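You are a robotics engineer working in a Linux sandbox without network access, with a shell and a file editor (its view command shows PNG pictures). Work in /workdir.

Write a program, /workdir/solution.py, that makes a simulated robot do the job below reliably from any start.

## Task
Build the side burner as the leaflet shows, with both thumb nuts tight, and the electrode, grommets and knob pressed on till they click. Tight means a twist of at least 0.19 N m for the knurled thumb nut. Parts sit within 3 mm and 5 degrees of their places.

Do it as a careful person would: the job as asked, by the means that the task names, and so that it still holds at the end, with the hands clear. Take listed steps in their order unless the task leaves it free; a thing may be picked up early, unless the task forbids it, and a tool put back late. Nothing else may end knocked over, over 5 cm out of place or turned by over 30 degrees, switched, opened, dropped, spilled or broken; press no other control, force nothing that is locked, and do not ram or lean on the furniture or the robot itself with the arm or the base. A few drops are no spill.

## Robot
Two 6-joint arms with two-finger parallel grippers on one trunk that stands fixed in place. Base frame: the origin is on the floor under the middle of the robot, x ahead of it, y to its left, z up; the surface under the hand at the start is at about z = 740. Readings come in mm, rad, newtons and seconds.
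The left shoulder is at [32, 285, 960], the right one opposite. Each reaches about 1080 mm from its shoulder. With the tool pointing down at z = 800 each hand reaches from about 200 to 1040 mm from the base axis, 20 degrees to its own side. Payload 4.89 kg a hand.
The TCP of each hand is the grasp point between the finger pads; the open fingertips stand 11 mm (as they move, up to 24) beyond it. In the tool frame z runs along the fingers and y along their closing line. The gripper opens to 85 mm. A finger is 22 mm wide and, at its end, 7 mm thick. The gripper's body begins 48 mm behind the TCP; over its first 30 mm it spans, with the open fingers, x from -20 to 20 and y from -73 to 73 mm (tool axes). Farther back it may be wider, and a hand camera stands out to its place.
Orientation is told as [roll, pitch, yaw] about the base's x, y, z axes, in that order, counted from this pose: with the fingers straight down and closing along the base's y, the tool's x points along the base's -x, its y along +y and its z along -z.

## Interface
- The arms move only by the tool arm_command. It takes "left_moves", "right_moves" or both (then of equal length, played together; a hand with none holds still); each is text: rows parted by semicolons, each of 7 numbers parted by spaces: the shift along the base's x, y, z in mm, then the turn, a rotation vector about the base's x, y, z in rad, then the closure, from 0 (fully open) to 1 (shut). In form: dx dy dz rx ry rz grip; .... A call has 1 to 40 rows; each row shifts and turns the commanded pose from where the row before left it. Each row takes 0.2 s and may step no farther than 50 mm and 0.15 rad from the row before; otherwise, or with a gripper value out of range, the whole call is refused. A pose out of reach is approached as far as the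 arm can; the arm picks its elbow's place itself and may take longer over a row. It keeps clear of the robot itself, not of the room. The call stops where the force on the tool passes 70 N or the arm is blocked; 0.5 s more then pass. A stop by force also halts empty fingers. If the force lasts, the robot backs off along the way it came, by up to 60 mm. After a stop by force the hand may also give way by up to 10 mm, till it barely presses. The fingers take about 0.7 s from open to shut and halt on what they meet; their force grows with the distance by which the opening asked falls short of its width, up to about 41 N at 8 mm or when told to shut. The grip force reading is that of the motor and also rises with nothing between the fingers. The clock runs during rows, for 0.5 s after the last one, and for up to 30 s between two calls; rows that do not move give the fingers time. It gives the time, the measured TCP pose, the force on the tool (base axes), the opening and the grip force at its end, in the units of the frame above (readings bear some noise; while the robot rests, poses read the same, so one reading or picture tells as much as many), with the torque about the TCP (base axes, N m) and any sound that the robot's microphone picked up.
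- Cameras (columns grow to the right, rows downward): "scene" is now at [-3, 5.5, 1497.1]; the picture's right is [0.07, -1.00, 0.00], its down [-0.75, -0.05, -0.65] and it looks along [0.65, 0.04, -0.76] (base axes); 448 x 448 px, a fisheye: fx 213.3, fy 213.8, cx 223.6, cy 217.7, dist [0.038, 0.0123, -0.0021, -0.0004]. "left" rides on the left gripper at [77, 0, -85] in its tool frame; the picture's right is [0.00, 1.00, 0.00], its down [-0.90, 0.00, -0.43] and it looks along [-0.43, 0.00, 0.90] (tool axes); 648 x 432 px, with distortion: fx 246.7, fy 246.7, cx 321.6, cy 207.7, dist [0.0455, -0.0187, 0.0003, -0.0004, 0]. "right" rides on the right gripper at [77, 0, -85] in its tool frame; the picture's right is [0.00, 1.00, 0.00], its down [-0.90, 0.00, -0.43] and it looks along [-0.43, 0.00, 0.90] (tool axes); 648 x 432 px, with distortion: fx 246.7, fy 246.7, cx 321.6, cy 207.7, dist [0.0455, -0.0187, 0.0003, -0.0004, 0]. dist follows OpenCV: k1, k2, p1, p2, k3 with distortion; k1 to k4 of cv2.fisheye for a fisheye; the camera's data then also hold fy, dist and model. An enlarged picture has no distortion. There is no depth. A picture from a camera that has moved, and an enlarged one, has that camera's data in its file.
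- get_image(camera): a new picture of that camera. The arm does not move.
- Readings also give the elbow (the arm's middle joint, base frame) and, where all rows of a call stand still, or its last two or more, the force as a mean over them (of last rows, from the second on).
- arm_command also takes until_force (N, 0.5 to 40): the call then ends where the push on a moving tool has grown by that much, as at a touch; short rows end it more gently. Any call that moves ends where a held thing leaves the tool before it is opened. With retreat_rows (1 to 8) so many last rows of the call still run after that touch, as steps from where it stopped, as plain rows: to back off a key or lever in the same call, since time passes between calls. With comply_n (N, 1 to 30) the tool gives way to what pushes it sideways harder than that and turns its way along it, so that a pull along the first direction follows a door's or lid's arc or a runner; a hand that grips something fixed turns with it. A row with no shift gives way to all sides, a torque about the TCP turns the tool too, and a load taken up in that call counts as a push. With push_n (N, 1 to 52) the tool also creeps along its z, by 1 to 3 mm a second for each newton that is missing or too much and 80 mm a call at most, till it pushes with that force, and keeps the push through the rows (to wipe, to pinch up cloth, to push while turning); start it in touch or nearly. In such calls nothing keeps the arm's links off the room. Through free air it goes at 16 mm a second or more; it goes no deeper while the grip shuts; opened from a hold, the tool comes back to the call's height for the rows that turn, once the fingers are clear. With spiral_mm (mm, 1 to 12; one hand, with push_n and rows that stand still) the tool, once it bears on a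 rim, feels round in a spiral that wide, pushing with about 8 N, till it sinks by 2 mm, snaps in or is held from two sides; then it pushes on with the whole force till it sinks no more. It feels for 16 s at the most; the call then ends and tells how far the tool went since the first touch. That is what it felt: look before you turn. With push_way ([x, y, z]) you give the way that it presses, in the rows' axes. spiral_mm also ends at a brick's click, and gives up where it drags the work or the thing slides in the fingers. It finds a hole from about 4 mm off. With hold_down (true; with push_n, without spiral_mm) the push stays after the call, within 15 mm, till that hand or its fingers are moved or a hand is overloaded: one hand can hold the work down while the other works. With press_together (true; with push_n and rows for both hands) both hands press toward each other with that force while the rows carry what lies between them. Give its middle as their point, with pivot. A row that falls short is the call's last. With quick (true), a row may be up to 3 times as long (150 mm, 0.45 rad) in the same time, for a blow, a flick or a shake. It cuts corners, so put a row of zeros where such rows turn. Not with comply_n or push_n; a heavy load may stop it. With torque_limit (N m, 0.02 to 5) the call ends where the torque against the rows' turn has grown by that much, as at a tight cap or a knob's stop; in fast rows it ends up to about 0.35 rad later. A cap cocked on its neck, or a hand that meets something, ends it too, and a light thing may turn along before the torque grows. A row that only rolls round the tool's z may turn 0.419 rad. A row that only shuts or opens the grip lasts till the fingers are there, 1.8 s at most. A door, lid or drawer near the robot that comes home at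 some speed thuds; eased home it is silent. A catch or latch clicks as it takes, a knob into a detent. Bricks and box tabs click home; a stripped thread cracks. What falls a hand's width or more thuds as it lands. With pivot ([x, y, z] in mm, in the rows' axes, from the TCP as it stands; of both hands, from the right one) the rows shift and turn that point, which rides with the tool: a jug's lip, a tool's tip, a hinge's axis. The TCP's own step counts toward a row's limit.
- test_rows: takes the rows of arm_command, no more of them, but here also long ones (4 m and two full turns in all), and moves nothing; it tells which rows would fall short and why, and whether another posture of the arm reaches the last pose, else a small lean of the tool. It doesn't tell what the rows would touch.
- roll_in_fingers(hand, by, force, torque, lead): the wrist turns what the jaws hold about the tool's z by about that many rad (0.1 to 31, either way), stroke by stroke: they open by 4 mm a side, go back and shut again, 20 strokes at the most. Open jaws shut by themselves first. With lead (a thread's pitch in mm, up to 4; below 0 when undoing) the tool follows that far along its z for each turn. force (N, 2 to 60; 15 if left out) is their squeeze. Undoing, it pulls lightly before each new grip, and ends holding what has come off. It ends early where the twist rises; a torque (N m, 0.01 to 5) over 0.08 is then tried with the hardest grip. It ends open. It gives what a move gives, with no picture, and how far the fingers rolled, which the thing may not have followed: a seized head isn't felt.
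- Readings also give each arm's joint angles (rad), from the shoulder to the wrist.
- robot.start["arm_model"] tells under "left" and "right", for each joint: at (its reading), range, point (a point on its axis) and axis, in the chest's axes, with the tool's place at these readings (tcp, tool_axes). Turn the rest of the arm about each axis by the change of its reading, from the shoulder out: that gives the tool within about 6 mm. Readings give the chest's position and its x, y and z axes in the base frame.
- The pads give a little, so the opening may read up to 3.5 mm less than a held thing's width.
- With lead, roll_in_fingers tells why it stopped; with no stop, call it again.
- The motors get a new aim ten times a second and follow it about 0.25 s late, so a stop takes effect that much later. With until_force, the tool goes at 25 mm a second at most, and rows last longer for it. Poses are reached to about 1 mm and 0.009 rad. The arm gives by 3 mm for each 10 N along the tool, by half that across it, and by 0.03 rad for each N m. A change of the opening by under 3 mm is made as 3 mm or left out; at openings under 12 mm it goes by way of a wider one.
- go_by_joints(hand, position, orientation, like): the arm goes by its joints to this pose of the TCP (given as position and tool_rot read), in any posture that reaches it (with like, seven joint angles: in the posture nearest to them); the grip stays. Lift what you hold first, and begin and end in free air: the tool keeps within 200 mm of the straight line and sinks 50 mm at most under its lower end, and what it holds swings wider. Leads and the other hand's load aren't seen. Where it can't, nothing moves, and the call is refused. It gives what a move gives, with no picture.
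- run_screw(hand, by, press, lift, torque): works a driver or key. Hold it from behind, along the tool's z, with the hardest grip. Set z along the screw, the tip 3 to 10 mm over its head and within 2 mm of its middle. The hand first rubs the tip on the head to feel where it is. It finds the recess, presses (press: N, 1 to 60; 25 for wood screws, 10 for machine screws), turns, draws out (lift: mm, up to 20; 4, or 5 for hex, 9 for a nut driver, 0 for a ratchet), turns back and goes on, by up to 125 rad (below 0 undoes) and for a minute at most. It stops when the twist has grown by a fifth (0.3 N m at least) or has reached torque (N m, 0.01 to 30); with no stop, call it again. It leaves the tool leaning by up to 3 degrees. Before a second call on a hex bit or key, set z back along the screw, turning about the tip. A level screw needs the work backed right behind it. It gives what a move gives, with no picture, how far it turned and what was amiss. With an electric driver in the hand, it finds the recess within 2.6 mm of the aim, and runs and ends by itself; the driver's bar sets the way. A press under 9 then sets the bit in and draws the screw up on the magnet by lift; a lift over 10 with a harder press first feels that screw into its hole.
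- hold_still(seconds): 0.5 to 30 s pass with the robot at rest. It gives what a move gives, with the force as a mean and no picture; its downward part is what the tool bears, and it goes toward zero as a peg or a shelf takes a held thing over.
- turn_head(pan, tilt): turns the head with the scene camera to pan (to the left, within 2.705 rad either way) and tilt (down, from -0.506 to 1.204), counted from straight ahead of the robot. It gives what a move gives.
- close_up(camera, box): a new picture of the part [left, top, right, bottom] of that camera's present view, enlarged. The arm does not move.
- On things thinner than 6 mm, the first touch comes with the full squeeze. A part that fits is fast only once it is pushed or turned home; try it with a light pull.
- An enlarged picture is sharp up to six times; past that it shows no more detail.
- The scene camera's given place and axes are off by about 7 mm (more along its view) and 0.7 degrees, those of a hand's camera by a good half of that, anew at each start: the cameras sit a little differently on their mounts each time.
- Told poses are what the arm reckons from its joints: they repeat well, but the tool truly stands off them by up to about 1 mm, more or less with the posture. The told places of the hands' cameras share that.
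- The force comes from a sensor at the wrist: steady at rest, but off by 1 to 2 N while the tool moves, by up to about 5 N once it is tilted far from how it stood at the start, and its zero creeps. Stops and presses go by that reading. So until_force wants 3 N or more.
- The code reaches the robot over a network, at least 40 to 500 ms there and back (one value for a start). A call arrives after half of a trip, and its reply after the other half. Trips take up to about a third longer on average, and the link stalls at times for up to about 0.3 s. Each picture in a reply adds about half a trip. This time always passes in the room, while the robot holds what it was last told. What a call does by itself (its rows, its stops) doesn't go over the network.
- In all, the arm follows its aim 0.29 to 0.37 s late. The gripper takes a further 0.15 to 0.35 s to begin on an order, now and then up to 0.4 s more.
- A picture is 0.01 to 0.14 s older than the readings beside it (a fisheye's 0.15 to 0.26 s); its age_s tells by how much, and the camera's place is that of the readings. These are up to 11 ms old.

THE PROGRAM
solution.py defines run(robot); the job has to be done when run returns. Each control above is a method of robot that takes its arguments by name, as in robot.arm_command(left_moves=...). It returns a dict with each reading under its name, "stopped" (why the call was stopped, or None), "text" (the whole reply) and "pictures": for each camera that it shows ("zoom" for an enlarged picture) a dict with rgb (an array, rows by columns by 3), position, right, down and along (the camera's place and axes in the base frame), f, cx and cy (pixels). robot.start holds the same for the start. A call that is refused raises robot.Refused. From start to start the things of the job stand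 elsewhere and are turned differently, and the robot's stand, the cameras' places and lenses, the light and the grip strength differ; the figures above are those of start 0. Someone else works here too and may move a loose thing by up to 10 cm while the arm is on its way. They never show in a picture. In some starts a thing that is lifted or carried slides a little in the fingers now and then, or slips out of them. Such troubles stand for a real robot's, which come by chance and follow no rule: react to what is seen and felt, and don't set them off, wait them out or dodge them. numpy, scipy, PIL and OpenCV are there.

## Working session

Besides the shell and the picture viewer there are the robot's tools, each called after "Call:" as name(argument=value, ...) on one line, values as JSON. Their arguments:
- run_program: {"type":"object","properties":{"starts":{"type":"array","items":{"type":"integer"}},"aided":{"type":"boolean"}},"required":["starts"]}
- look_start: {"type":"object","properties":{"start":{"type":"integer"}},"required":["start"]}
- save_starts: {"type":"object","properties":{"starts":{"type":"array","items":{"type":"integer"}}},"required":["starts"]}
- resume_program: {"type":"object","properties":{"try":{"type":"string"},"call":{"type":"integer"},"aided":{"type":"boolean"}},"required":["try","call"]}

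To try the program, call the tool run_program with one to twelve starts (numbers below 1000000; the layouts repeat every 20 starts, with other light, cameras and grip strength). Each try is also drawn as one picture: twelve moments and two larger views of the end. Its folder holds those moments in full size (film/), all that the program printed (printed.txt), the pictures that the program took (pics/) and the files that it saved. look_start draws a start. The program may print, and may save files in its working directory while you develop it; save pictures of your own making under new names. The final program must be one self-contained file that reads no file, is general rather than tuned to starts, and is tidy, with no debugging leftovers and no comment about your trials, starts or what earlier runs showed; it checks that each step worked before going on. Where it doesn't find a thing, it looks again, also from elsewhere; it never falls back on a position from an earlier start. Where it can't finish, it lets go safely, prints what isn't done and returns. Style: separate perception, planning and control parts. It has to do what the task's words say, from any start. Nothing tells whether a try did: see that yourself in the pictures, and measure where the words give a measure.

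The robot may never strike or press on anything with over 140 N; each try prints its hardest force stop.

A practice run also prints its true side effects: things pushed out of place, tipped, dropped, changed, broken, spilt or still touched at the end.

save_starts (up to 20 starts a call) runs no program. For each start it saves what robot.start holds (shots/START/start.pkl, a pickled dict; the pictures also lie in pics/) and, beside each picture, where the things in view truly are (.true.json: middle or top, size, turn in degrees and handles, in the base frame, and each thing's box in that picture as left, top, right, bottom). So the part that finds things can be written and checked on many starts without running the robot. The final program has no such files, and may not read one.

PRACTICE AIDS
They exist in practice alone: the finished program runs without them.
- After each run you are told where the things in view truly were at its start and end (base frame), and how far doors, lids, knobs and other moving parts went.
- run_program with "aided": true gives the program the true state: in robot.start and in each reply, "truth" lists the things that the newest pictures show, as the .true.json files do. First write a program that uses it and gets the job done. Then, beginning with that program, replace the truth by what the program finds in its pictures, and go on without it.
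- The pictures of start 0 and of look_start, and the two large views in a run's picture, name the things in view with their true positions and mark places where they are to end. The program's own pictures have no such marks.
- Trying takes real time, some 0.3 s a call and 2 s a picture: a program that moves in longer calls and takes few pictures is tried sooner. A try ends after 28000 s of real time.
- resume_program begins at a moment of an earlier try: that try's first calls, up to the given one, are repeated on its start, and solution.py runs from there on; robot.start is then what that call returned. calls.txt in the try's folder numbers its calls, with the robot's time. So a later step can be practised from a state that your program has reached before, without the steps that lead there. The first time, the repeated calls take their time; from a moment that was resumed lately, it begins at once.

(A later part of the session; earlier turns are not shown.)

View /workdir/pics/m.png

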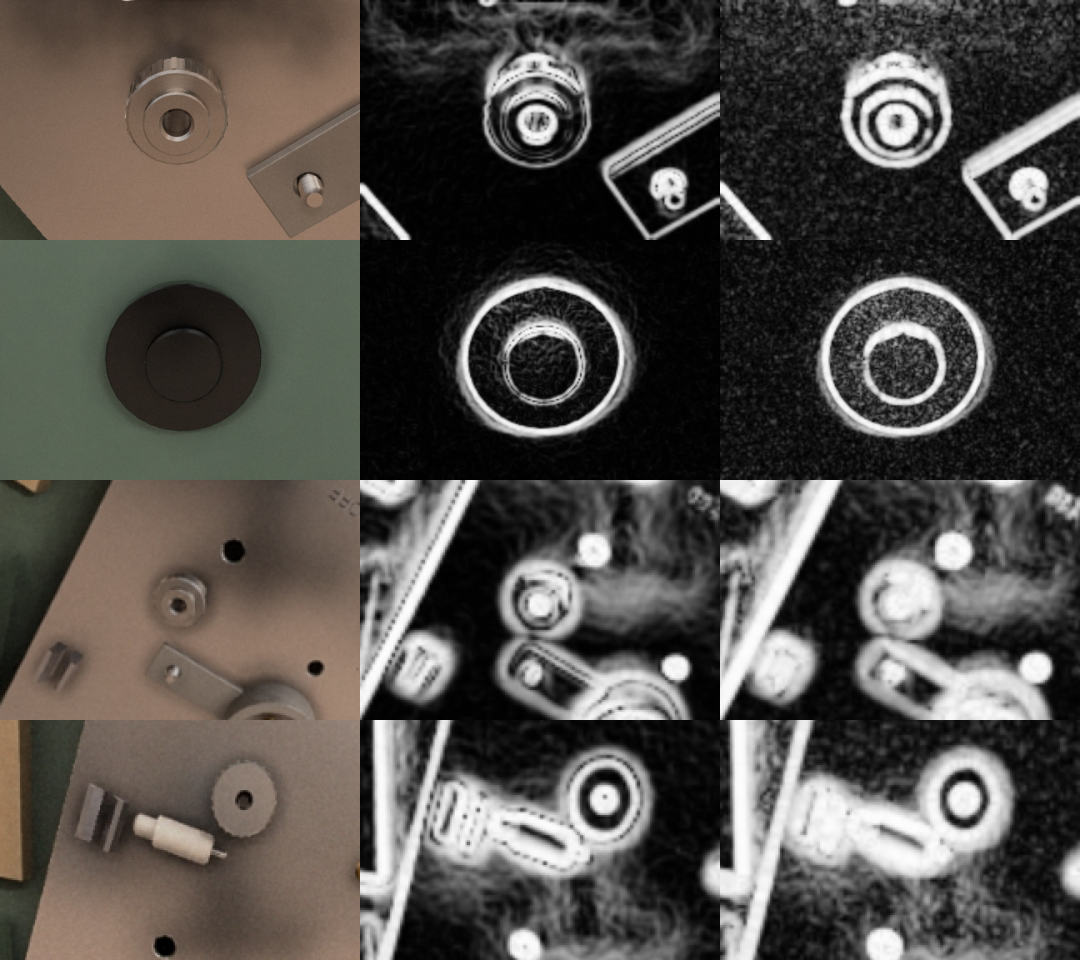

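```bash
cd /workdir/dev; ls; wc -l src/*.py; cat src/00_base.py src/10_shapes.py
```

```text
C.py
S.py
ba1.py
build.py
cam.py
cases
dbg.py
e1.py
e2.py
e3.py
e4.py
e5.py
e6.py
e7.py
e8.py
f2.py
fitshape.py
inj.py
k1.py
lg
mkcases.py
mont.py
ov.py
r2.py
r3.py
rect.py
rg
sh.py
sh2.py
src
src_bak1
t1.py
t10.py
t11.py
t12.py
t13.py
t2.py
t3.py
t4.py
t5.py
t6.py
t7.py
t8.py
t9.py
u1.py
u2.py
u3.py
u4.py
u5.py
u6.py
u7.py
u8.py
x1.py
x2.py
xl2.py
xlib.py
   119 src/00_base.py
   229 src/10_shapes.py
   143 src/15_kinds.py
   303 src/20_view.py
   412 src/30_find.py
    84 src/50_arm.py
   330 src/60_plan.py
   152 src/70_hand.py
   311 src/80_job.py
  2083 total
"""Builds the side burner as its leaflet shows.

Lengths are in mm, angles in rad, forces in N, all in the robot's base frame unless said otherwise.
The file has four parts: the things' shapes, perception, planning and control; the job comes last.
"""
import contextlib
import functools
import itertools
import math
import re
from dataclasses import dataclass, replace

import cv2
import numpy as np
from scipy.spatial.distance import cdist
from scipy.spatial.transform import Rotation

# ======================================================================================
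# Geometry
# ======================================================================================

EX, EY, UP = np.eye(3)
TOOL_DOWN = np.diag([-1.0, 1.0, -1.0])


def vec(*values):
    return np.array(values, float)


def norm(v):
    return float(np.linalg.norm(v))


def unit(v):
    v = np.asarray(v, float)
    return v / np.maximum(np.linalg.norm(v, axis=-1, keepdims=True), 1e-12)


def turn(rotvec):
    return cv2.Rodrigues(np.asarray(rotvec, float))[0]


def turn_of(matrix):
    return Rotation.from_matrix(matrix).as_rotvec()


def spin(angle):
    return turn(UP * angle)


def heading(angle):
    return vec(math.cos(angle), math.sin(angle), 0)


def bearing(v):
    return math.atan2(v[1], v[0])


def wrap(angle, period=2 * math.pi):
    return (angle + period / 2) % period - period / 2


def swing(a, b):
    """The rotation vector that takes the unit vector a to b by the shortest way."""
    axis = np.cross(a, b)
    if norm(axis) < 1e-9:
        return np.zeros(3) if a @ b > 0 else math.pi * unit(np.cross(a, EX + 0.1 * EY))
    return unit(axis) * math.atan2(norm(axis), a @ b)


class Pose:
    """A rigid transform: the place p and the axes R of a frame."""

    def __init__(self, p=(0, 0, 0), R=None):
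        self.p = np.array(p, float)
        self.R = np.eye(3) if R is None else np.array(R, float)

    def __call__(self, points):
        return np.asarray(points, float) @ self.R.T + self.p

    def __matmul__(self, other):
        return Pose(self(other.p), self.R @ other.R)

    def local(self, points):
        return (np.asarray(points, float) - self.p) @ self.R

    def inverse(self):
        return Pose(-self.p @ self.R, self.R.T)

    def shifted(self, shift):
        return Pose(self.p + shift, self.R)

    def nudged(self, twist, pivot=(0, 0, 0)):
        """Shifted by twist[:3] and turned by twist[3:] about the pivot, a point of its own frame."""
        R = turn(twist[3:]) @ self.R
        return Pose(self(pivot) + twist[:3] - R @ pivot, R)

    @property
    def axis(self):
        return self.R[:, 2]

    @property
    def yaw(self):
        return bearing(self.R[:, 0])

    @property
    def tilt(self):
        return math.acos(np.clip(self.R[2, 2], -1, 1))


def tool_axes(yaw, lean=(0, 0, 0)):
    """The tool's axes: fingers down, turned by yaw, then leant by a level rotation vector."""
    return turn(lean) @ spin(yaw) @ TOOL_DOWN


def yaw_and_lean(R):
    lean = swing(-UP, R[:, 2])
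    return bearing((turn(-lean) @ R @ TOOL_DOWN)[:, 0]), lean


# ======================================================================================
# Shapes
# ======================================================================================

class Block:
    """A box from low to high in a frame of its own."""

    def __init__(self, low, high, frame=Pose()):
        self.low, self.high = np.minimum(low, high).astype(float), np.maximum(low, high).astype(float)
        self.frame = frame

    def corners(self):
        return self.frame(list(itertools.product(*zip(self.low, self.high))))

    def edges(self, eye, pitch):
        points, tangents = [], []
        for k in range(3):
            i, j = (k + 1) % 3, (k + 2) % 3
            count = int((self.high[k] - self.low[k]) / pitch)
            for a, b in itertools.product((self.low[i], self.high[i]), (self.low[j], self.high[j])):
                line = np.zeros((count, 3))
                line[:, i], line[:, j] = a, b
                line[:, k] = np.linspace(self.low[k], self.high[k], count + 2)[1:-1]
                points.append(line)
                tangents.append(np.tile(self.frame.R[:, k], (count, 1)))
        return self.frame(np.vstack(points)), np.vstack(tangents)

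    def hides(self, points, eye, margin=-0.15):
        start = self.frame.local(points)
        way = self.frame.local(eye) - start
        way = np.where(np.abs(way) < 1e-9, 1e-9, way)
        a, b = (self.low - margin - start) / way, (self.high + margin - start) / way
        enter, leave = np.minimum(a, b).max(-1), np.maximum(a, b).min(-1)
        return (enter < leave) & (leave > 0) & (enter < 1)

    def distance(self, points):
        local = self.frame.local(points)
        out = np.maximum(self.low - local, local - self.high)
        return np.linalg.norm(np.maximum(out, 0), axis=-1) + np.minimum(out.max(-1), 0)

    def skin(self, pitch):
        axes = [np.linspace(a, b, int(math.ceil((b - a) / pitch)) + 1) for a, b in zip(self.low, self.high)]
        grid = np.stack(np.meshgrid(*axes, indexing="ij"), -1).reshape(-1, 3)
        return self.frame(grid[((grid == self.low) | (grid == self.high)).any(1)])


class Lathe:
    """A turned solid about a vertical axis: (radius, height) corners of its outside and of its bore."""

    def __init__(self, outside, bore=(), at=(0, 0, 0)):
        self.outside, self.bore = np.array(outside, float), np.array(bore, float).reshape(-1, 2)
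        self.at = np.array(at, float)

    def _circles(self, corners, pitch):
        points, tangents = [], []
        for radius, height in corners:
            angle = np.linspace(0, 2 * math.pi, max(10, int(2 * math.pi * radius / pitch)), endpoint=False)
            cos, sin = np.cos(angle), np.sin(angle)
            points.append(np.c_[radius * cos, radius * sin, 0 * cos + height])
            tangents.append(np.c_[-sin, cos, 0 * cos])
        return points, tangents

    def edges(self, eye, pitch):
        points, tangents = self._circles(np.vstack([self.outside, self.bore]), pitch)
        eye = eye - self.at
        for (r0, z0), (r1, z1) in zip(self.outside, self.outside[1:]):
            if z1 - z0 < 2:
                continue
            cosine = (r0 + (r1 - r0) * (eye[2] - z0) / (z1 - z0)) / max(norm(eye[:2]), 1e-6)
            if abs(cosine) < 1:
                part = np.linspace(0, 1, int((z1 - z0) / pitch) + 3)[1:-1, None]
                for side in (-1, 1):
                    out = heading(bearing(eye) + side * math.acos(cosine))
                    low, high = out * r0 + UP * z0, out * r1 + UP * z1
                    points.append(low + part * (high - low))
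                    tangents.append(np.tile(unit(high - low), (len(part), 1)))
        return np.vstack(points) + self.at, np.vstack(tangents)

    def hides(self, points, eye):
        radius, low, high = self.outside[:, 0].max(), self.outside[0, 1], self.outside[-1, 1]
        span, way = math.hypot(radius, (high - low) / 2), unit(eye - points)
        to_middle = self.at + UP * (low + high) / 2 - points
        nearest = np.sum(to_middle * way, -1)
        hidden = np.sum(to_middle ** 2, -1) - nearest ** 2 < span ** 2
        along = np.maximum(nearest[hidden, None] + np.linspace(-span, span, 40), 0.3)
        along = np.c_[along, np.tile([0.6, 1.2], (len(along), 1))]
        probe = (points - self.at)[hidden, None] + along[..., None] * way[hidden, None]
        r, z = np.hypot(probe[..., 0], probe[..., 1]), probe[..., 2]
        solid = (z > low + 0.1) & (z < high - 0.1) & (r < np.interp(z, *self.outside.T[::-1]) - 0.12)
        if len(self.bore):
            solid &= r > np.interp(z, *self.bore.T[::-1], left=-1) + 0.12
        hidden[hidden] = solid.any(1)
        return hidden

    def skin(self, pitch):
        outline = np.vstack([[0, self.outside[0, 1]], self.outside, [0, self.outside[-1, 1]]])
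        rings = [np.linspace(a, b, int(norm(b - a) / pitch) + 1, endpoint=False)
                 for a, b in zip(outline, outline[1:])]
        return np.vstack(self._circles(np.vstack(rings), pitch)[0]) + self.at


class Mark:
    """An outline on a surface, such as a hole's rim: seen, but hiding nothing."""

    def __init__(self, corners, closed=True):
        self.corners = np.array([*corners, corners[0]] if closed else corners, float)

    @classmethod
    def circle(cls, middle, radius):
        return cls([middle + radius * heading(a) for a in np.linspace(0, 2 * math.pi, 24, endpoint=False)])

    def edges(self, eye, pitch):
        points, tangents = [], []
        for a, b in zip(self.corners, self.corners[1:]):
            count = max(1, int(norm(b - a) / pitch))
            points.append(a + (np.arange(count)[:, None] + 0.5) / count * (b - a))
            tangents.append(np.tile(unit(b - a), (count, 1)))
        return np.vstack(points), np.vstack(tangents)


class Shape:
    """Solids and marks in a thing's frame, whose z is up when the thing stands as it is built in.

    Of a plain shape only the marks are looked for; with line_width they are bright lines rather than edges.
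    """

    def __init__(self, solids, marks=(), pitch=1.0, plain=False, line_width=None):
        self.solids, self.pitch, self.line_width = list(solids), pitch, line_width
        self.drawn = list(marks) if plain else self.solids + list(marks)
        self.skin = np.vstack([solid.skin(max(2.0, pitch)) for solid in self.solids])

    def hides(self, points, eye):
        return np.any([solid.hides(points, eye) for solid in self.solids], 0)

    def edges(self, eye, pitch=None):
        """Points on the edges that can be seen from eye, and the edges' directions there."""
        points, tangents = map(np.vstack, zip(*[part.edges(eye, pitch or self.pitch) for part in self.drawn]))
        seen = ~self.hides(points, eye)
        return points[seen], tangents[seen]


class Squashed:
    """A shape that is squeezed to a share of its width along a direction."""

    def __init__(self, shape, direction, share):
        self.shape, self.pitch, self.line_width = shape, shape.pitch, shape.line_width
        self.squeeze = np.eye(3) - (1 - share) * np.outer(direction, direction)
        self.relax, self.skin = np.linalg.inv(self.squeeze), shape.skin @ self.squeeze

    def hides(self, points, eye):
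        return self.shape.hides(points @ self.relax, eye @ self.relax)

    def edges(self, eye, pitch=None):
        points, tangents = self.shape.edges(eye @ self.relax, pitch)
        return points @ self.squeeze, unit(tangents @ self.squeeze)


def rectangle(low, high, z):
    return Mark([(low[0], low[1], z), (high[0], low[1], z), (high[0], high[1], z), (low[0], high[1], z)])


# The pan's frame lies in its top, at the gas jet; y runs to the wind guards' side.
TABLE_Z, PAN_HEIGHT, BOARD_HEIGHT = 740.0, 50.0, 14.0
STUDS = [vec(-62, 0, 0), vec(62, 0, 0)]
STUD_HEIGHT, STUD_PITCH = 12.0, 1.0
ELECTRODE_HOLE = vec(0, -44, 0)
GROMMET_HOLES = [vec(-70, -70, 0), vec(70, -70, 0), vec(70, 70, 0), vec(-70, 70, 0)]
STEM = vec(75, -117, 0)
GUARD_CORNER, GUARD_LEG, GUARD_HEIGHT = vec(112, 97, 0), 101.0, 55.0
CLIPS = [Block((side * x0, y0, 0), (side * x1, y1, 12)) for side in (-1, 1)
         for x0, x1, y0, y1 in ((105, 119, 20, 40), (35, 55, 90, 104))]
PAN = Shape(
    [Block((-130, -150, -PAN_HEIGHT), (130, 110, 0)), Block((-151, -96, -32), (-130, -84, -20)), *CLIPS,
     Lathe([(4, 0), (4, 17)], at=STEM), *[Lathe([(3, 0), (3, STUD_HEIGHT)], at=stud) for stud in STUDS]],
    [rectangle((-130, -150), (130, 110), 0), Mark.circle(STEM + UP * 1.5, 11), Mark.circle(ELECTRODE_HOLE, 4.5),
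     *[Mark.circle(hole, 5.5) for hole in GROMMET_HOLES]], pitch=5.0, plain=True)
BOARD = Shape(
    [Block((-125, -55, 0), (125, 55, BOARD_HEIGHT)),
     *[Lathe([(2.5, 0), (2.5, 12)], at=(x, -28, BOARD_HEIGHT)) for x in (35, 95)]],
    [rectangle((-125, -55), (125, 55), BOARD_HEIGHT),
     *[Mark.circle(vec(x, 26, BOARD_HEIGHT), 5.5) for x in range(-100, 101, 50)]], pitch=4.0, plain=True)
LEAFLET_FACE = Pose(R=turn(EY * 0.612))
LEAFLET = Shape([Block((0, -210, 0), (3, 210, 324), LEAFLET_FACE), Block((0, -210, 0), (193, 210, 2))], pitch=10.0)

# Each part's frame has its origin in the middle of its underside (a guard's: under its corner).
BASE = Shape([Lathe([(27, 0), (27, 22)], [(20, 0), (20, 20.5), (21.5, 22)]),
              Block((24, -11, 0), (74, 11, 4)), Block((-74, -11, 0), (-24, 11, 4))],
             [Mark.circle(stud + UP * 4, 4) for stud in STUDS], pitch=2.0)
NUT = Shape([Lathe([(8, 0), (8, 4), (12.1, 4.01), (12.1, 14), (11.3, 15)], [(3.3, 0), (3.3, 15)])])
ELECTRODE = Shape([Lathe([(3, 0), (4, 1), (4, 9), (6, 9.01), (6, 31.5), (4.5, 33)]), Lathe([(1, 33), (1, 40)])])
GROMMET = Shape([Lathe([(4, 0), (5, 1), (5, 7), (9, 7.01), (9, 19)], [(3.7, 10), (3.7, 17.5), (5.2, 19)])])
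RING = Shape([Lathe([(19, 0), (19, 6), (28.6, 6.01), (28.9, 18)], [(15, 0), (15, 16.5), (16.5, 18)])], pitch=2.0)
CAP = Shape([Lathe([(14, 0), (14, 6), (29, 6.01), (29, 13), (27, 15)])], pitch=2.0)
KNOB_TOP = 26.3   # its pointer runs along -x
KNOB = Shape([Lathe([(19.3, 0), (19.9, 4), (18.2, 6), (17.1, 24), (15.1, KNOB_TOP)])], pitch=1.5)
SUPPORT = Shape(
    [solid for quarter in [Pose(R=spin(k * math.pi / 2)) for k in range(4)] for solid in (
        Lathe([(3.2, 0), (3.2, 7), (5.6, 7.01), (5.6, 52)], at=quarter(vec(70, 70, 0))),
        Block((-66, 67, 24), (66, 73, 35), quarter),
        Block((21, -2.7, 44), (100, 2.7, 55), quarter @ Pose(R=spin(math.pi / 4))))], pitch=3.0)
GUARD = Shape([Block((-0.75, -0.75, 0), (GUARD_LEG, 0.75, GUARD_HEIGHT)),
               Block((-0.75, -0.75, 0), (0.75, GUARD_LEG, GUARD_HEIGHT))], pitch=2.0)
GUARD_TOP = Shape(GUARD.solids, [Mark(GUARD_LEG * np.array([EX, 0 * EX, EY]) + UP * GUARD_HEIGHT, closed=False)],
                  pitch=2.0, plain=True, line_width=1.5)

# The gripper, in the tool's frame.
FULL_OPENING = 85.0
CAMERA_ON_TOOL = Pose((76.7, 0, -84.5), turn(EY * -0.4446) @ spin(math.pi / 2))


def fingertip(opening):
    """How far the fingertips stand beyond the TCP."""
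    return float(np.interp(opening, [0, 10, 25, 40, 55, 70, 85], [24.2, 24.5, 24.1, 22.7, 20.2, 16.7, 11.0]))


def finger_blocks(opening, closing_to=None):
    """The fingers and their links; with closing_to, the room that they sweep as they close."""
    face, tip = opening / 2, fingertip(opening)
    pieces = [(11, face, face + 7, tip - 38, tip), (7.5, face + 7, face + 14, tip - 42, tip - 6),
              (19.5, face, face + 14, tip - 62, tip - 40), (13.5, face, face + 31, tip - 62, tip - 41),
              (20, 0, max(face + 33, 55), -78, tip - 62)]
    if closing_to is not None:
        pieces.append((11, closing_to / 2, closing_to / 2 + 7, tip - 38, fingertip(closing_to)))
    return [Block((-x, side * y0, z0), (x, side * y1, z1)) for x, y0, y1, z0, z1 in pieces for side in (-1, 1)]


BODY_BLOCKS = [Block((-39, -73, -150), (39, 73, -78)), Block((39, -30, -130), (102, 30, -72))]
```

```bash
cd /workdir/dev; cat src/15_kinds.py src/20_view.py
```

```text
@dataclass(frozen=True, eq=False)
class Handle:
    """Where a thing can be gripped: across the y of frame, between two heights of that frame."""
    frame: Pose
    width: float
    low: float
    high: float
    length: float = 3.0   # of the patch that a pad can touch, along the frame's x
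    cost: float = 0.0


def round_handles(width, low, high, rib_cost=0.0):
    """Handles all round a turned part; rib_cost is for those that put a pad on a rib on its x axis."""
    return tuple(Handle(Pose(R=spin(angle)), width, low, high, cost=rib_cost * (abs(math.sin(angle)) > 0.8))
                 for angle in np.arange(24) * math.pi / 12)


def flat_handles(places, width, low, high):
    """Handles on straight walls; places holds each one's direction, distance from the origin and cost."""
    return tuple(Handle(Pose(distance * heading(angle), spin(angle + flip)), width, low, high, 16.0, cost)
                 for angle, distance, cost in places for flip in (0, math.pi))


@dataclass(frozen=True, eq=False)
class Kind:
    """A kind of thing: what it looks like, how many there are and where it can be gripped."""
    name: str
    shape: Shape
    colour: str             # None: it has no colour to go by
    count: int = 1
    sameness: int = 0       # in how many turns about its axis it looks the same; 0: round
    rests: tuple = (0.0,)   # the tilts at which it may come to rest on a level top
    leans: tuple = ()       # tilts that stand for all those at which it may lean on something
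    shiny: bool = False     # shows its colour only on top
    handles: tuple = ()
    squeeze: float = 12.0   # by how much the opening asked falls short of its width

    def middle(self):
        return (self.shape.skin.min(0) + self.shape.skin.max(0)) / 2

    def radius(self):
        return float(np.linalg.norm(self.shape.skin - self.middle, axis=1).max())


TUMBLING = dict(rests=(0.0, math.pi / 2, math.pi), leans=(0.5, 1.0, 2.1, 2.6))
TIPPING = (0.22, 0.44, 0.66)
PAN_KIND = Kind("pan", PAN, "pale", sameness=1)
BOARD_KIND = Kind("parts board", BOARD, "wood", sameness=1)
LEAFLET_KIND = Kind("leaflet", LEAFLET, "pale", sameness=1)
BASE_KIND = Kind("burner base", BASE, "pale", sameness=2, rests=(0.0, math.pi), leans=(*TIPPING, 1.57, 2.7),
                 handles=round_handles(54, 6, 22))
NUT_KIND = Kind("thumb nut", NUT, "pale", 2, shiny=True, handles=round_handles(24.5, 4, 14.5), **TUMBLING)
ELECTRODE_KIND = Kind("electrode", ELECTRODE, "pale", handles=round_handles(12, 9, 31.5), **TUMBLING)
GROMMET_KIND = Kind("grommet", GROMMET, "red", 4, handles=round_handles(18, 7, 19), squeeze=8.0, **TUMBLING)
RING_KIND = Kind("flame ring", RING, "brass", handles=round_handles(57, 6, 18), **TUMBLING)
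CAP_KIND = Kind("burner cap", CAP, "dark", handles=round_handles(58, 6, 13), **TUMBLING)
SUPPORT_KIND = Kind("pan support", SUPPORT, "dark", sameness=4, leans=TIPPING,
                    handles=flat_handles([(math.pi / 4 + k * math.pi / 2, 32, 0) for k in range(4)], 6, 44, 55))
GUARD_KIND = Kind("wind guard", GUARD, None, 2, sameness=1, leans=(*TIPPING, 0.9),
                  handles=flat_handles([(angle, distance, cost) for angle in (0, math.pi / 2) for distance, cost
                                        in ((28, 0), (45, 1), (65, 3), (88, 9))], 1.5, 33, 55))
KNOB_KIND = Kind("knob", KNOB, "dark", handles=round_handles(38, 5, 24, rib_cost=4.0), **TUMBLING)
PART_KINDS = (BASE_KIND, NUT_KIND, ELECTRODE_KIND, GROMMET_KIND, RING_KIND, CAP_KIND, SUPPORT_KIND, GUARD_KIND,
              KNOB_KIND)


@dataclass(eq=False)
class Thing:
    kind: Kind
    pose: Pose
    score: float = 1.0

    @property
    def middle(self):
        return self.pose(self.kind.middle)

    @property
    def skin(self):
        return self.pose(self.kind.shape.skin)


@dataclass(frozen=True, eq=False)
class Seat:
    """A part's place in the pan's frame."""
    kind: Kind
    pose: Pose
    depth: float        # how far above that place the part first meets what it goes on
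    floor: float        # the height, in the part's frame, that the fingers have to keep above
    fixing: str = "rest"
    turns: int = 24     # in how many turns about its axis it may go in
    free_gap: float = 2.5   # a touch higher above that place than this means that the part hasn't found its way in


STEPS = [
    [Seat(BASE_KIND, Pose(), STUD_HEIGHT, 6.0, turns=2)],
    [Seat(NUT_KIND, Pose(stud + UP * 4), STUD_HEIGHT - 4, 3.0, "screw", free_gap=8.3) for stud in STUDS],
    [Seat(ELECTRODE_KIND, Pose(ELECTRODE_HOLE - UP * 9), 9.0, 11.0, "press", free_gap=4.0)],
    [Seat(GROMMET_KIND, Pose(hole - UP * 7), 7.0, 9.0, "press", free_gap=3.5) for hole in GROMMET_HOLES],
    [Seat(RING_KIND, Pose(UP * 16), 6.0, 7.0)],
    [Seat(CAP_KIND, Pose(UP * 28), 6.0, 7.0)],
    [Seat(SUPPORT_KIND, Pose(UP * 4.5), 7.5, 40.0, turns=4)],
    [Seat(GUARD_KIND, Pose(GUARD_CORNER * (side, 1, 1), spin(angle)), 12.0, 30.0, turns=1)
     for side, angle in ((1, math.pi), (-1, -math.pi / 2))],
    [Seat(KNOB_KIND, Pose(STEM + UP * 3), 14.0, 6.0, "press", turns=1, free_gap=5.0)],
]


class Scene:
    """What is known of the things on the table."""

    def __init__(self, pan):
        self.pan = Thing(PAN_KIND, pan)
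        self.others = []    # the leaflet, the board and the loose parts
        self.filled = []    # the seats that have their part
        self.mistaken = []  # finds that a closer look didn't bear out
        self.lost = None    # the last part that left the fingers, where it was then
        self.table = None

    @property
    def built(self):
        return [Thing(seat.kind, self.pan.pose @ seat.pose) for seat in self.filled]

    def around(self, thing=None):
        """All things but this one."""
        return [other for other in (self.pan, *self.built, *self.others) if other is not thing]

    def loose(self, kind):
        return [thing for thing in self.others if thing.kind is kind]

    def free(self, seats):
        return [seat for seat in seats if seat not in self.filled]

    def has_entered(self, thing, seat):
        """Whether the thing stands in the seat, and may be partly or wholly fixed there."""
        x, y, z = (self.pan.pose @ seat.pose).local(thing.pose.p)
        return seat.fixing != "rest" and math.hypot(x, y) < 2.5 and z < seat.free_gap and thing.pose.tilt < 0.15

    def missing(self, kind):
        return kind.count - len(self.loose(kind)) - sum(seat.kind is kind for seat in self.filled)

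# ======================================================================================
# Perception: cameras and edges
# ======================================================================================

DIRECTIONS = 8
SHINE = np.float32([1, -0.3, 0.3])   # weights of the channels that set bright steel off from the table
COLOURS = ("table", "wood", "red", "brass", "dark", "pale")


def tint(logs):
    """Redness, blueness and brightness from the logarithms of a picture's channels."""
    return np.stack([logs[..., 0] - logs[..., 1], logs[..., 2] - logs[..., 1], logs.mean(-1)], -1)


def colour_maps(relative_tint):
    """How surely (0 to 1) each pixel has each of COLOURS, from its tint against the green table's."""
    def over(values, level, width):
        return np.clip(0.5 + (values - level) / width, 0, 1)

    red, blue, bright = np.moveaxis(relative_tint, -1, 0)
    grey = over(red + 0.5 * blue, 0.1, 0.06) * over(red, 0.05, 0.04) * over(-red, -0.42, 0.1) * over(blue, -0.04, 0.04)
    return {"table": over(-np.abs(red), -0.07, 0.05) * over(-np.abs(blue), -0.09, 0.06),
            "wood": over(red, 0.14, 0.06) * over(-red, -0.4, 0.1) * over(-blue, 0.045, 0.04) * over(blue, -0.27, 0.1),
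            "red": over(red, 0.48, 0.16) * over(blue, -0.28, 0.1),
            "brass": over(-blue, 0.32, 0.12) * over(red, 0.15, 0.1),
            "dark": grey * over(-bright, 0.1, 0.2),
            "pale": grey * over(bright, -0.3, 0.2)}


def pooled(image, grain):
    """The image with grain pixels to a cell."""
    small = cv2.resize(image, None, fx=1 / grain, fy=1 / grain, interpolation=cv2.INTER_AREA)
    return cv2.GaussianBlur(small, (0, 0), 0.6)


def edge_maps(logs, grain):
    """How surely (0 to 1) an edge or a thin line runs through each cell, for each of DIRECTIONS across it."""
    dx, dy = (cv2.Sobel(logs, cv2.CV_32F, k, 1 - k, scale=1 / 8) for k in (1, 0))
    cosine, sine = pooled((dx * dx - dy * dy).sum(-1), grain), pooled((2 * dx * dy).sum(-1), grain)
    energy, across = grain * np.hypot(cosine, sine), np.arctan2(sine, cosine)
    strength = np.minimum(energy / (0.8 * cv2.GaussianBlur(energy, (0, 0), 1.5) + 0.04 ** 2), 1)
    return [strength * np.maximum(np.cos(across - 2 * math.pi * k / DIRECTIONS), 0) for k in range(DIRECTIONS)]


class Camera:
    """The lens of a picture, at a pose of the tool. mount is its true pose in the frame of its told one."""

    def __init__(self, picture, tool, opening, mount):
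        self.tool, self.told = tool, tool @ CAMERA_ON_TOOL
        self.pose = self.told @ mount
        self.focal = vec(picture["f"], picture.get("fy", picture["f"]))
        self.middle = vec(picture["cx"], picture["cy"]) - 0.5
        self.distortion = np.array(picture.get("dist", np.zeros(5)), float)
        self.size = vec(*np.shape(picture["rgb"])[1::-1])
        self.opening, self.fingers = opening, finger_blocks(opening)

    @property
    def eye(self):
        return self.pose.p

    def project(self, points, pose=None):
        local = (pose or self.pose).local(points)
        depth = np.maximum(local[..., 2], 1e-3)
        x, y = np.clip(local[..., 0] / depth, -1.9, 1.9), np.clip(local[..., 1] / depth, -1.3, 1.3)
        k1, k2, p1, p2, k3 = self.distortion
        r2 = x * x + y * y
        stretch = 1 + r2 * (k1 + r2 * (k2 + r2 * k3))
        bent = np.stack([x * stretch + 2 * p1 * x * y + p2 * (r2 + 2 * x * x),
                         y * stretch + p1 * (r2 + 2 * y * y) + 2 * p2 * x * y], -1)
        return np.where(local[..., 2:] > 1, bent * self.focal + self.middle, -1e4)

    def pixel_size(self, points):
        return np.maximum(self.pose.local(points)[..., 2], 1) / self.focal[0]

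    def inside(self, pixels, border=2):
        return ((pixels >= border) & (pixels < self.size - 1 - border)).all(-1)

    def behind_fingers(self, points, margin=1.0):
        local, eye = self.tool.local(points), self.tool.local(self.eye)
        return np.any([block.hides(local, eye, margin) for block in self.fingers], 0)

    def behind(self, things, points):
        """Which of the points the things hide."""
        hidden = np.zeros(len(points), bool)
        way = unit(points - self.eye)
        for thing in things:
            middle = thing.middle - self.eye
            close = middle @ middle - (way @ middle) ** 2 < thing.kind.radius ** 2
            if close.any():
                hidden[close] |= thing.kind.shape.hides(thing.pose.local(points[close]), thing.pose.local(self.eye))
        return hidden

    def shows(self, points, things, border=2):
        return self.inside(self.project(points), border) & ~self.behind_fingers(points) & ~self.behind(things, points)


class View(Camera):
    """One picture of a hand's camera; table_tint is the table's colour in that camera."""

    def __init__(self, picture, opening, mount, table_tint):
        u, _, vt = np.linalg.svd(np.array([picture["right"], picture["down"], picture["along"]], float).T)
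        super().__init__(picture, Pose(picture["position"], u @ vt) @ CAMERA_ON_TOOL.inverse(), opening, mount)
        self.rgb = np.asarray(picture["rgb"])[..., :3]
        self.table_tint = table_tint

    @property
    @functools.lru_cache(6)
    def logs(self):
        return np.log(cv2.GaussianBlur(self.rgb.astype(np.float32), (0, 0), 0.8) + 12)

    def colours(self):
        return colour_maps(tint(self.logs) - self.table_tint)

    def free_pixels(self, margin=3.0):
        """A mask of the pixels that the gripper doesn't cover."""
        mask = np.ones(self.rgb.shape[:2], np.uint8)
        for block in self.fingers:
            skin = Block(block.low - margin, block.high + margin).skin(12)
            pixels = self.project(self.tool(skin))
            pixels = pixels[pixels[:, 0] > -1e4]
            cv2.fillConvexPoly(mask, cv2.convexHull(np.round(pixels).astype(np.int32)), 0)
        return mask

    def sample(self, image, pixels):
        flat = np.asarray(pixels, np.float32).reshape(-1, pixels.shape[-2], 2)
        found = cv2.remap(image, flat, None, cv2.INTER_LINEAR, borderMode=cv2.BORDER_REPLICATE)
        return found.reshape(pixels.shape[:-1] + image.shape[2:])

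    @functools.lru_cache(16)
    def cues(self, grain):
        """Maps (-100 to 100) of the edges in each direction and of each colour, with grain pixels to a cell."""
        logs = np.log(pooled(self.rgb.astype(np.float32), grain) + 12)
        maps = [*edge_maps(self.logs, grain), *colour_maps(tint(logs) - self.table_tint).values()]
        return np.pad(np.dstack([np.int8(200 * sure - 100) for sure in maps]), ((1, 1), (1, 1), (0, 0)))


class Plan:
    """A level grid of points, onto which pictures are redrawn as if from straight above."""

    def __init__(self, low, high, z, cell):
        self.low, self.cell, self.z = np.array(low[:2], float), cell, z
        x, y = np.meshgrid(np.arange(low[0], high[0], cell), np.arange(low[1], high[1], cell))
        self.points = np.stack([x, y, np.full_like(x, z)], -1)

    def draw(self, view, image):
        """The redrawn image, and where it holds anything."""
        pixels = view.project(self.points)
        free = view.sample(view.free_pixels() * np.uint8(255), pixels) > 250
        return view.sample(image, pixels), view.inside(pixels) & free

    def place(self, cells):
        cells = np.asarray(cells, float)
        return np.concatenate([self.low + cells * self.cell, np.full(cells.shape[:-1] + (1,), self.z)], -1)

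    def cells(self, points):
        return (np.asarray(points)[..., :2] - self.low) / self.cell


class EdgeMatch:
    """The picture's edges that lie next to a shape's visible edges, within reach mm."""

    def __init__(self, view, shape, pose, reach, others=()):
        points, tangents = shape.edges(pose.local(view.eye))
        world = pose(points)
        keep = view.shows(world, others)
        self.view, self.points, world = view, points[keep], world[keep]
        self.scale = view.pixel_size(world)
        pixels = view.project(world)
        self.normal = unit(view.project(pose(self.points + 0.2 * tangents[keep])) - pixels)[:, ::-1] * (1, -1)
        self.target, self.weight = pixels, np.zeros(len(pixels))
        if len(pixels):
            scale = float(np.median(self.scale))
            self._search(pixels, max(1.5, reach / scale), shape.line_width and shape.line_width / scale)

    def _colours(self, pixels, offsets):
        across = pixels[:, None] + offsets[:, None] * self.normal[:, None]
        along = (self.normal[:, ::-1] * (1, -1))[:, None]
        return sum(self.view.sample(self.view.logs, across + k * along) for k in (-1.5, 0, 1.5)) / 3

    def _search(self, pixels, reach, line_width):
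        step = max(0.5, reach / 24)
        offsets = step * np.arange(-math.ceil(reach / step) - 1, math.ceil(reach / step) + 2)
        if line_width:
            def shine(offset):
                return self._colours(pixels, offsets + offset) @ SHINE
            middle = (shine(-0.3 * line_width) + shine(0) + shine(0.3 * line_width)) / 3
            beside = 0.5 * line_width + 2
            change = 1.5 * np.maximum(middle - np.maximum(shine(-beside), shine(beside)), 0)
        else:
            change = self._colours(pixels, offsets + 2 * step) - self._colours(pixels, offsets - 2 * step)
            change = np.linalg.norm(change, axis=-1)
        peak = (change[:, 1:-1] >= change[:, :-2]) & (change[:, 1:-1] > change[:, 2:])
        strength = change ** 2 / (change ** 2 + 0.15 ** 2)
        best = 1 + np.argmax(peak * (change ** 0.7 * np.exp(-(offsets / reach) ** 2))[:, 1:-1], 1)
        rows = np.arange(len(pixels))
        before, here, after = (change[rows, best + k] for k in (-1, 0, 1))
        fraction = np.clip(0.5 * (before - after) / np.minimum(before - 2 * here + after, -1e-9), -1, 1)
        self.target = pixels + (offsets[best] + fraction * step)[:, None] * self.normal
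        self.weight = strength[rows, best] * peak[rows, best - 1]

    def gaps(self, pose, camera=None):
        return np.sum((self.view.project(pose(self.points), camera) - self.target) * self.normal, -1) * self.scale


def settle(gaps_of, weight, count, spread, stiffness):
    """The count parameters that close the gaps best, ignoring gaps much wider than spread."""
    values, step = np.zeros(count), 1e-3
    gaps = gaps_of(values)
    slopes = np.stack([(gaps_of(step * one) - gaps) / step for one in np.eye(count)], 1)
    for _ in range(5):
        trust = weight / (1 + ((gaps + slopes @ values) / spread) ** 2) ** 2
        weighted = slopes.T * trust
        values = np.linalg.solve(weighted @ slopes + np.diag(stiffness * np.ones(count)), -weighted @ gaps)
    return values


def freedoms(shifts=(), turns=(), size=20.0):
    """Columns of twists: shifts along and turns about the given axes, the turns scaled to move size by 1 mm."""
    return np.array([[*axis, 0, 0, 0] for axis in shifts] + [[0, 0, 0, *(axis / size)] for axis in turns]).T


def fit_pose(kind, pose, views, free, reaches=(3, 2, 1.2, 0.8, 0.6), others=(), riders=(), stiffness=0.05):
    """Moves a thing, as free allows, onto the pictures' edges. Gives its pose and how well it fits (0 to 1).

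    others may hide it; riders have a kind and a pose in its frame, and move with it.
    """
    support = 0.0
    places = [Pose()] + [rider.pose for rider in riders]
    for reach in reaches:
        members = [Thing(kind, pose)] + [Thing(rider.kind, pose @ rider.pose) for rider in riders]
        matches = [(place, EdgeMatch(view, member.kind.shape, member.pose, reach,
                                     [*others, *(other for other in members if other is not member)]))
                   for view in views for place, member in zip(places, members)]
        weight = np.concatenate([match.weight for _, match in matches])
        if weight.sum() < 4:
            return pose, 0.0

        def gaps_of(values):
            moved = pose.nudged(free @ values, kind.middle)
            return np.concatenate([match.gaps(moved @ place) for place, match in matches])

        values = settle(gaps_of, weight, free.shape[1], reach * 0.7, stiffness)
        slack = np.maximum(0.35, 0.7 * np.concatenate([match.scale for _, match in matches]))
        support = float(np.mean(weight * np.exp(-0.5 * (gaps_of(values) / slack) ** 2)))
        pose = pose.nudged(free @ values, kind.middle)
    return pose, support


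LEVEL = freedoms((EX, EY), (UP,), 80.0)


def spot_pan(view):
    """The pan's rough pose, from the pattern of its dark holes; None where that isn't seen."""
    plan = Plan(view.eye - 520, view.eye + 520, TABLE_Z + PAN_HEIGHT, 1.5)
    bright, valid = plan.draw(view, view.logs.mean(2))
    around = cv2.morphologyEx(bright, cv2.MORPH_CLOSE, cv2.getStructuringElement(cv2.MORPH_ELLIPSE, (21, 21)))
    dark = (around - bright > 0.45) & valid
    _, _, stats, middles = cv2.connectedComponentsWithStats(dark.astype(np.uint8))
    width, height, area = (stats[:, 2:] * (plan.cell, plan.cell, plan.cell ** 2)).T
    spots = plan.place(middles[(area > 20) & (np.maximum(width, height) < 34) & (area > 0.45 * width * height)])
    pattern = np.array([*GROMMET_HOLES, ELECTRODE_HOLE, STEM])
    best, best_score = None, 3.3
    for (i, j), (a, b) in itertools.product(itertools.permutations(range(4), 2), itertools.combinations(spots, 2)):
        if abs(norm(b - a) / norm(pattern[j] - pattern[i]) - 1) > 0.06:
            continue
        axes = spin(bearing(b - a) - bearing(pattern[j] - pattern[i]))
        pose = Pose((a + b) / 2 - axes @ (pattern[i] + pattern[j]) / 2, axes)
        miss = np.linalg.norm(pose(pattern)[:, None] - spots, axis=-1).min(1)
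        hits = np.exp(-0.5 * (miss / 6) ** 2)
        if hits.sum() > best_score and hits[4:].max() > 0.5:
            best, best_score = pose, hits.sum()
    return best


def calibrate(views, pan):
    """Finds the camera's true mount and the pan's pose from views of the bare pan with the hand turned.

    Also gives how well the views then show the pan (0 to 1), each one by itself.
    """
    mount, matches = Pose(), []
    for view in views:
        seen = spot_pan(view)
        own, _ = fit_pose(PAN_KIND, seen if seen and norm(seen.p - pan.p) < 30 else pan, [view], LEVEL, (6, 4))
        own, _ = fit_pose(PAN_KIND, own, [view], freedoms(np.eye(3), np.eye(3), 100.0), (5, 3, 2, 1.2))
        matches.append(EdgeMatch(view, PAN, own, 1.2))
    camera_free, pan_free = freedoms(np.eye(3), np.eye(3), 200.0), freedoms(np.eye(3), (UP,), 100.0)
    for spread in (20, 5, 1, 0.5, 0.4):
        weight = np.concatenate([match.weight for match in matches] + [[20.0]])

        def gaps_of(values):
            moved, pose = mount.nudged(camera_free @ values[:6]), pan.nudged(pan_free @ values[6:])
            height = 0.1 * (pose.p[2] - TABLE_Z - PAN_HEIGHT)
            return np.concatenate([match.gaps(pose, match.view.told @ moved) for match in matches] + [[height]])

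        values = settle(gaps_of, weight, 10, spread, 1e-3)
        mount, pan = mount.nudged(camera_free @ values[:6]), pan.nudged(pan_free @ values[6:])
        for view in views:
            view.pose = view.told @ mount
        if spread <= 1:
            matches = [EdgeMatch(view, PAN, pan, 1.0) for view in views]
    return mount, pan, [np.mean(match.weight * np.exp(-0.5 * (match.gaps(pan) / 0.6) ** 2)) for match in matches]
```

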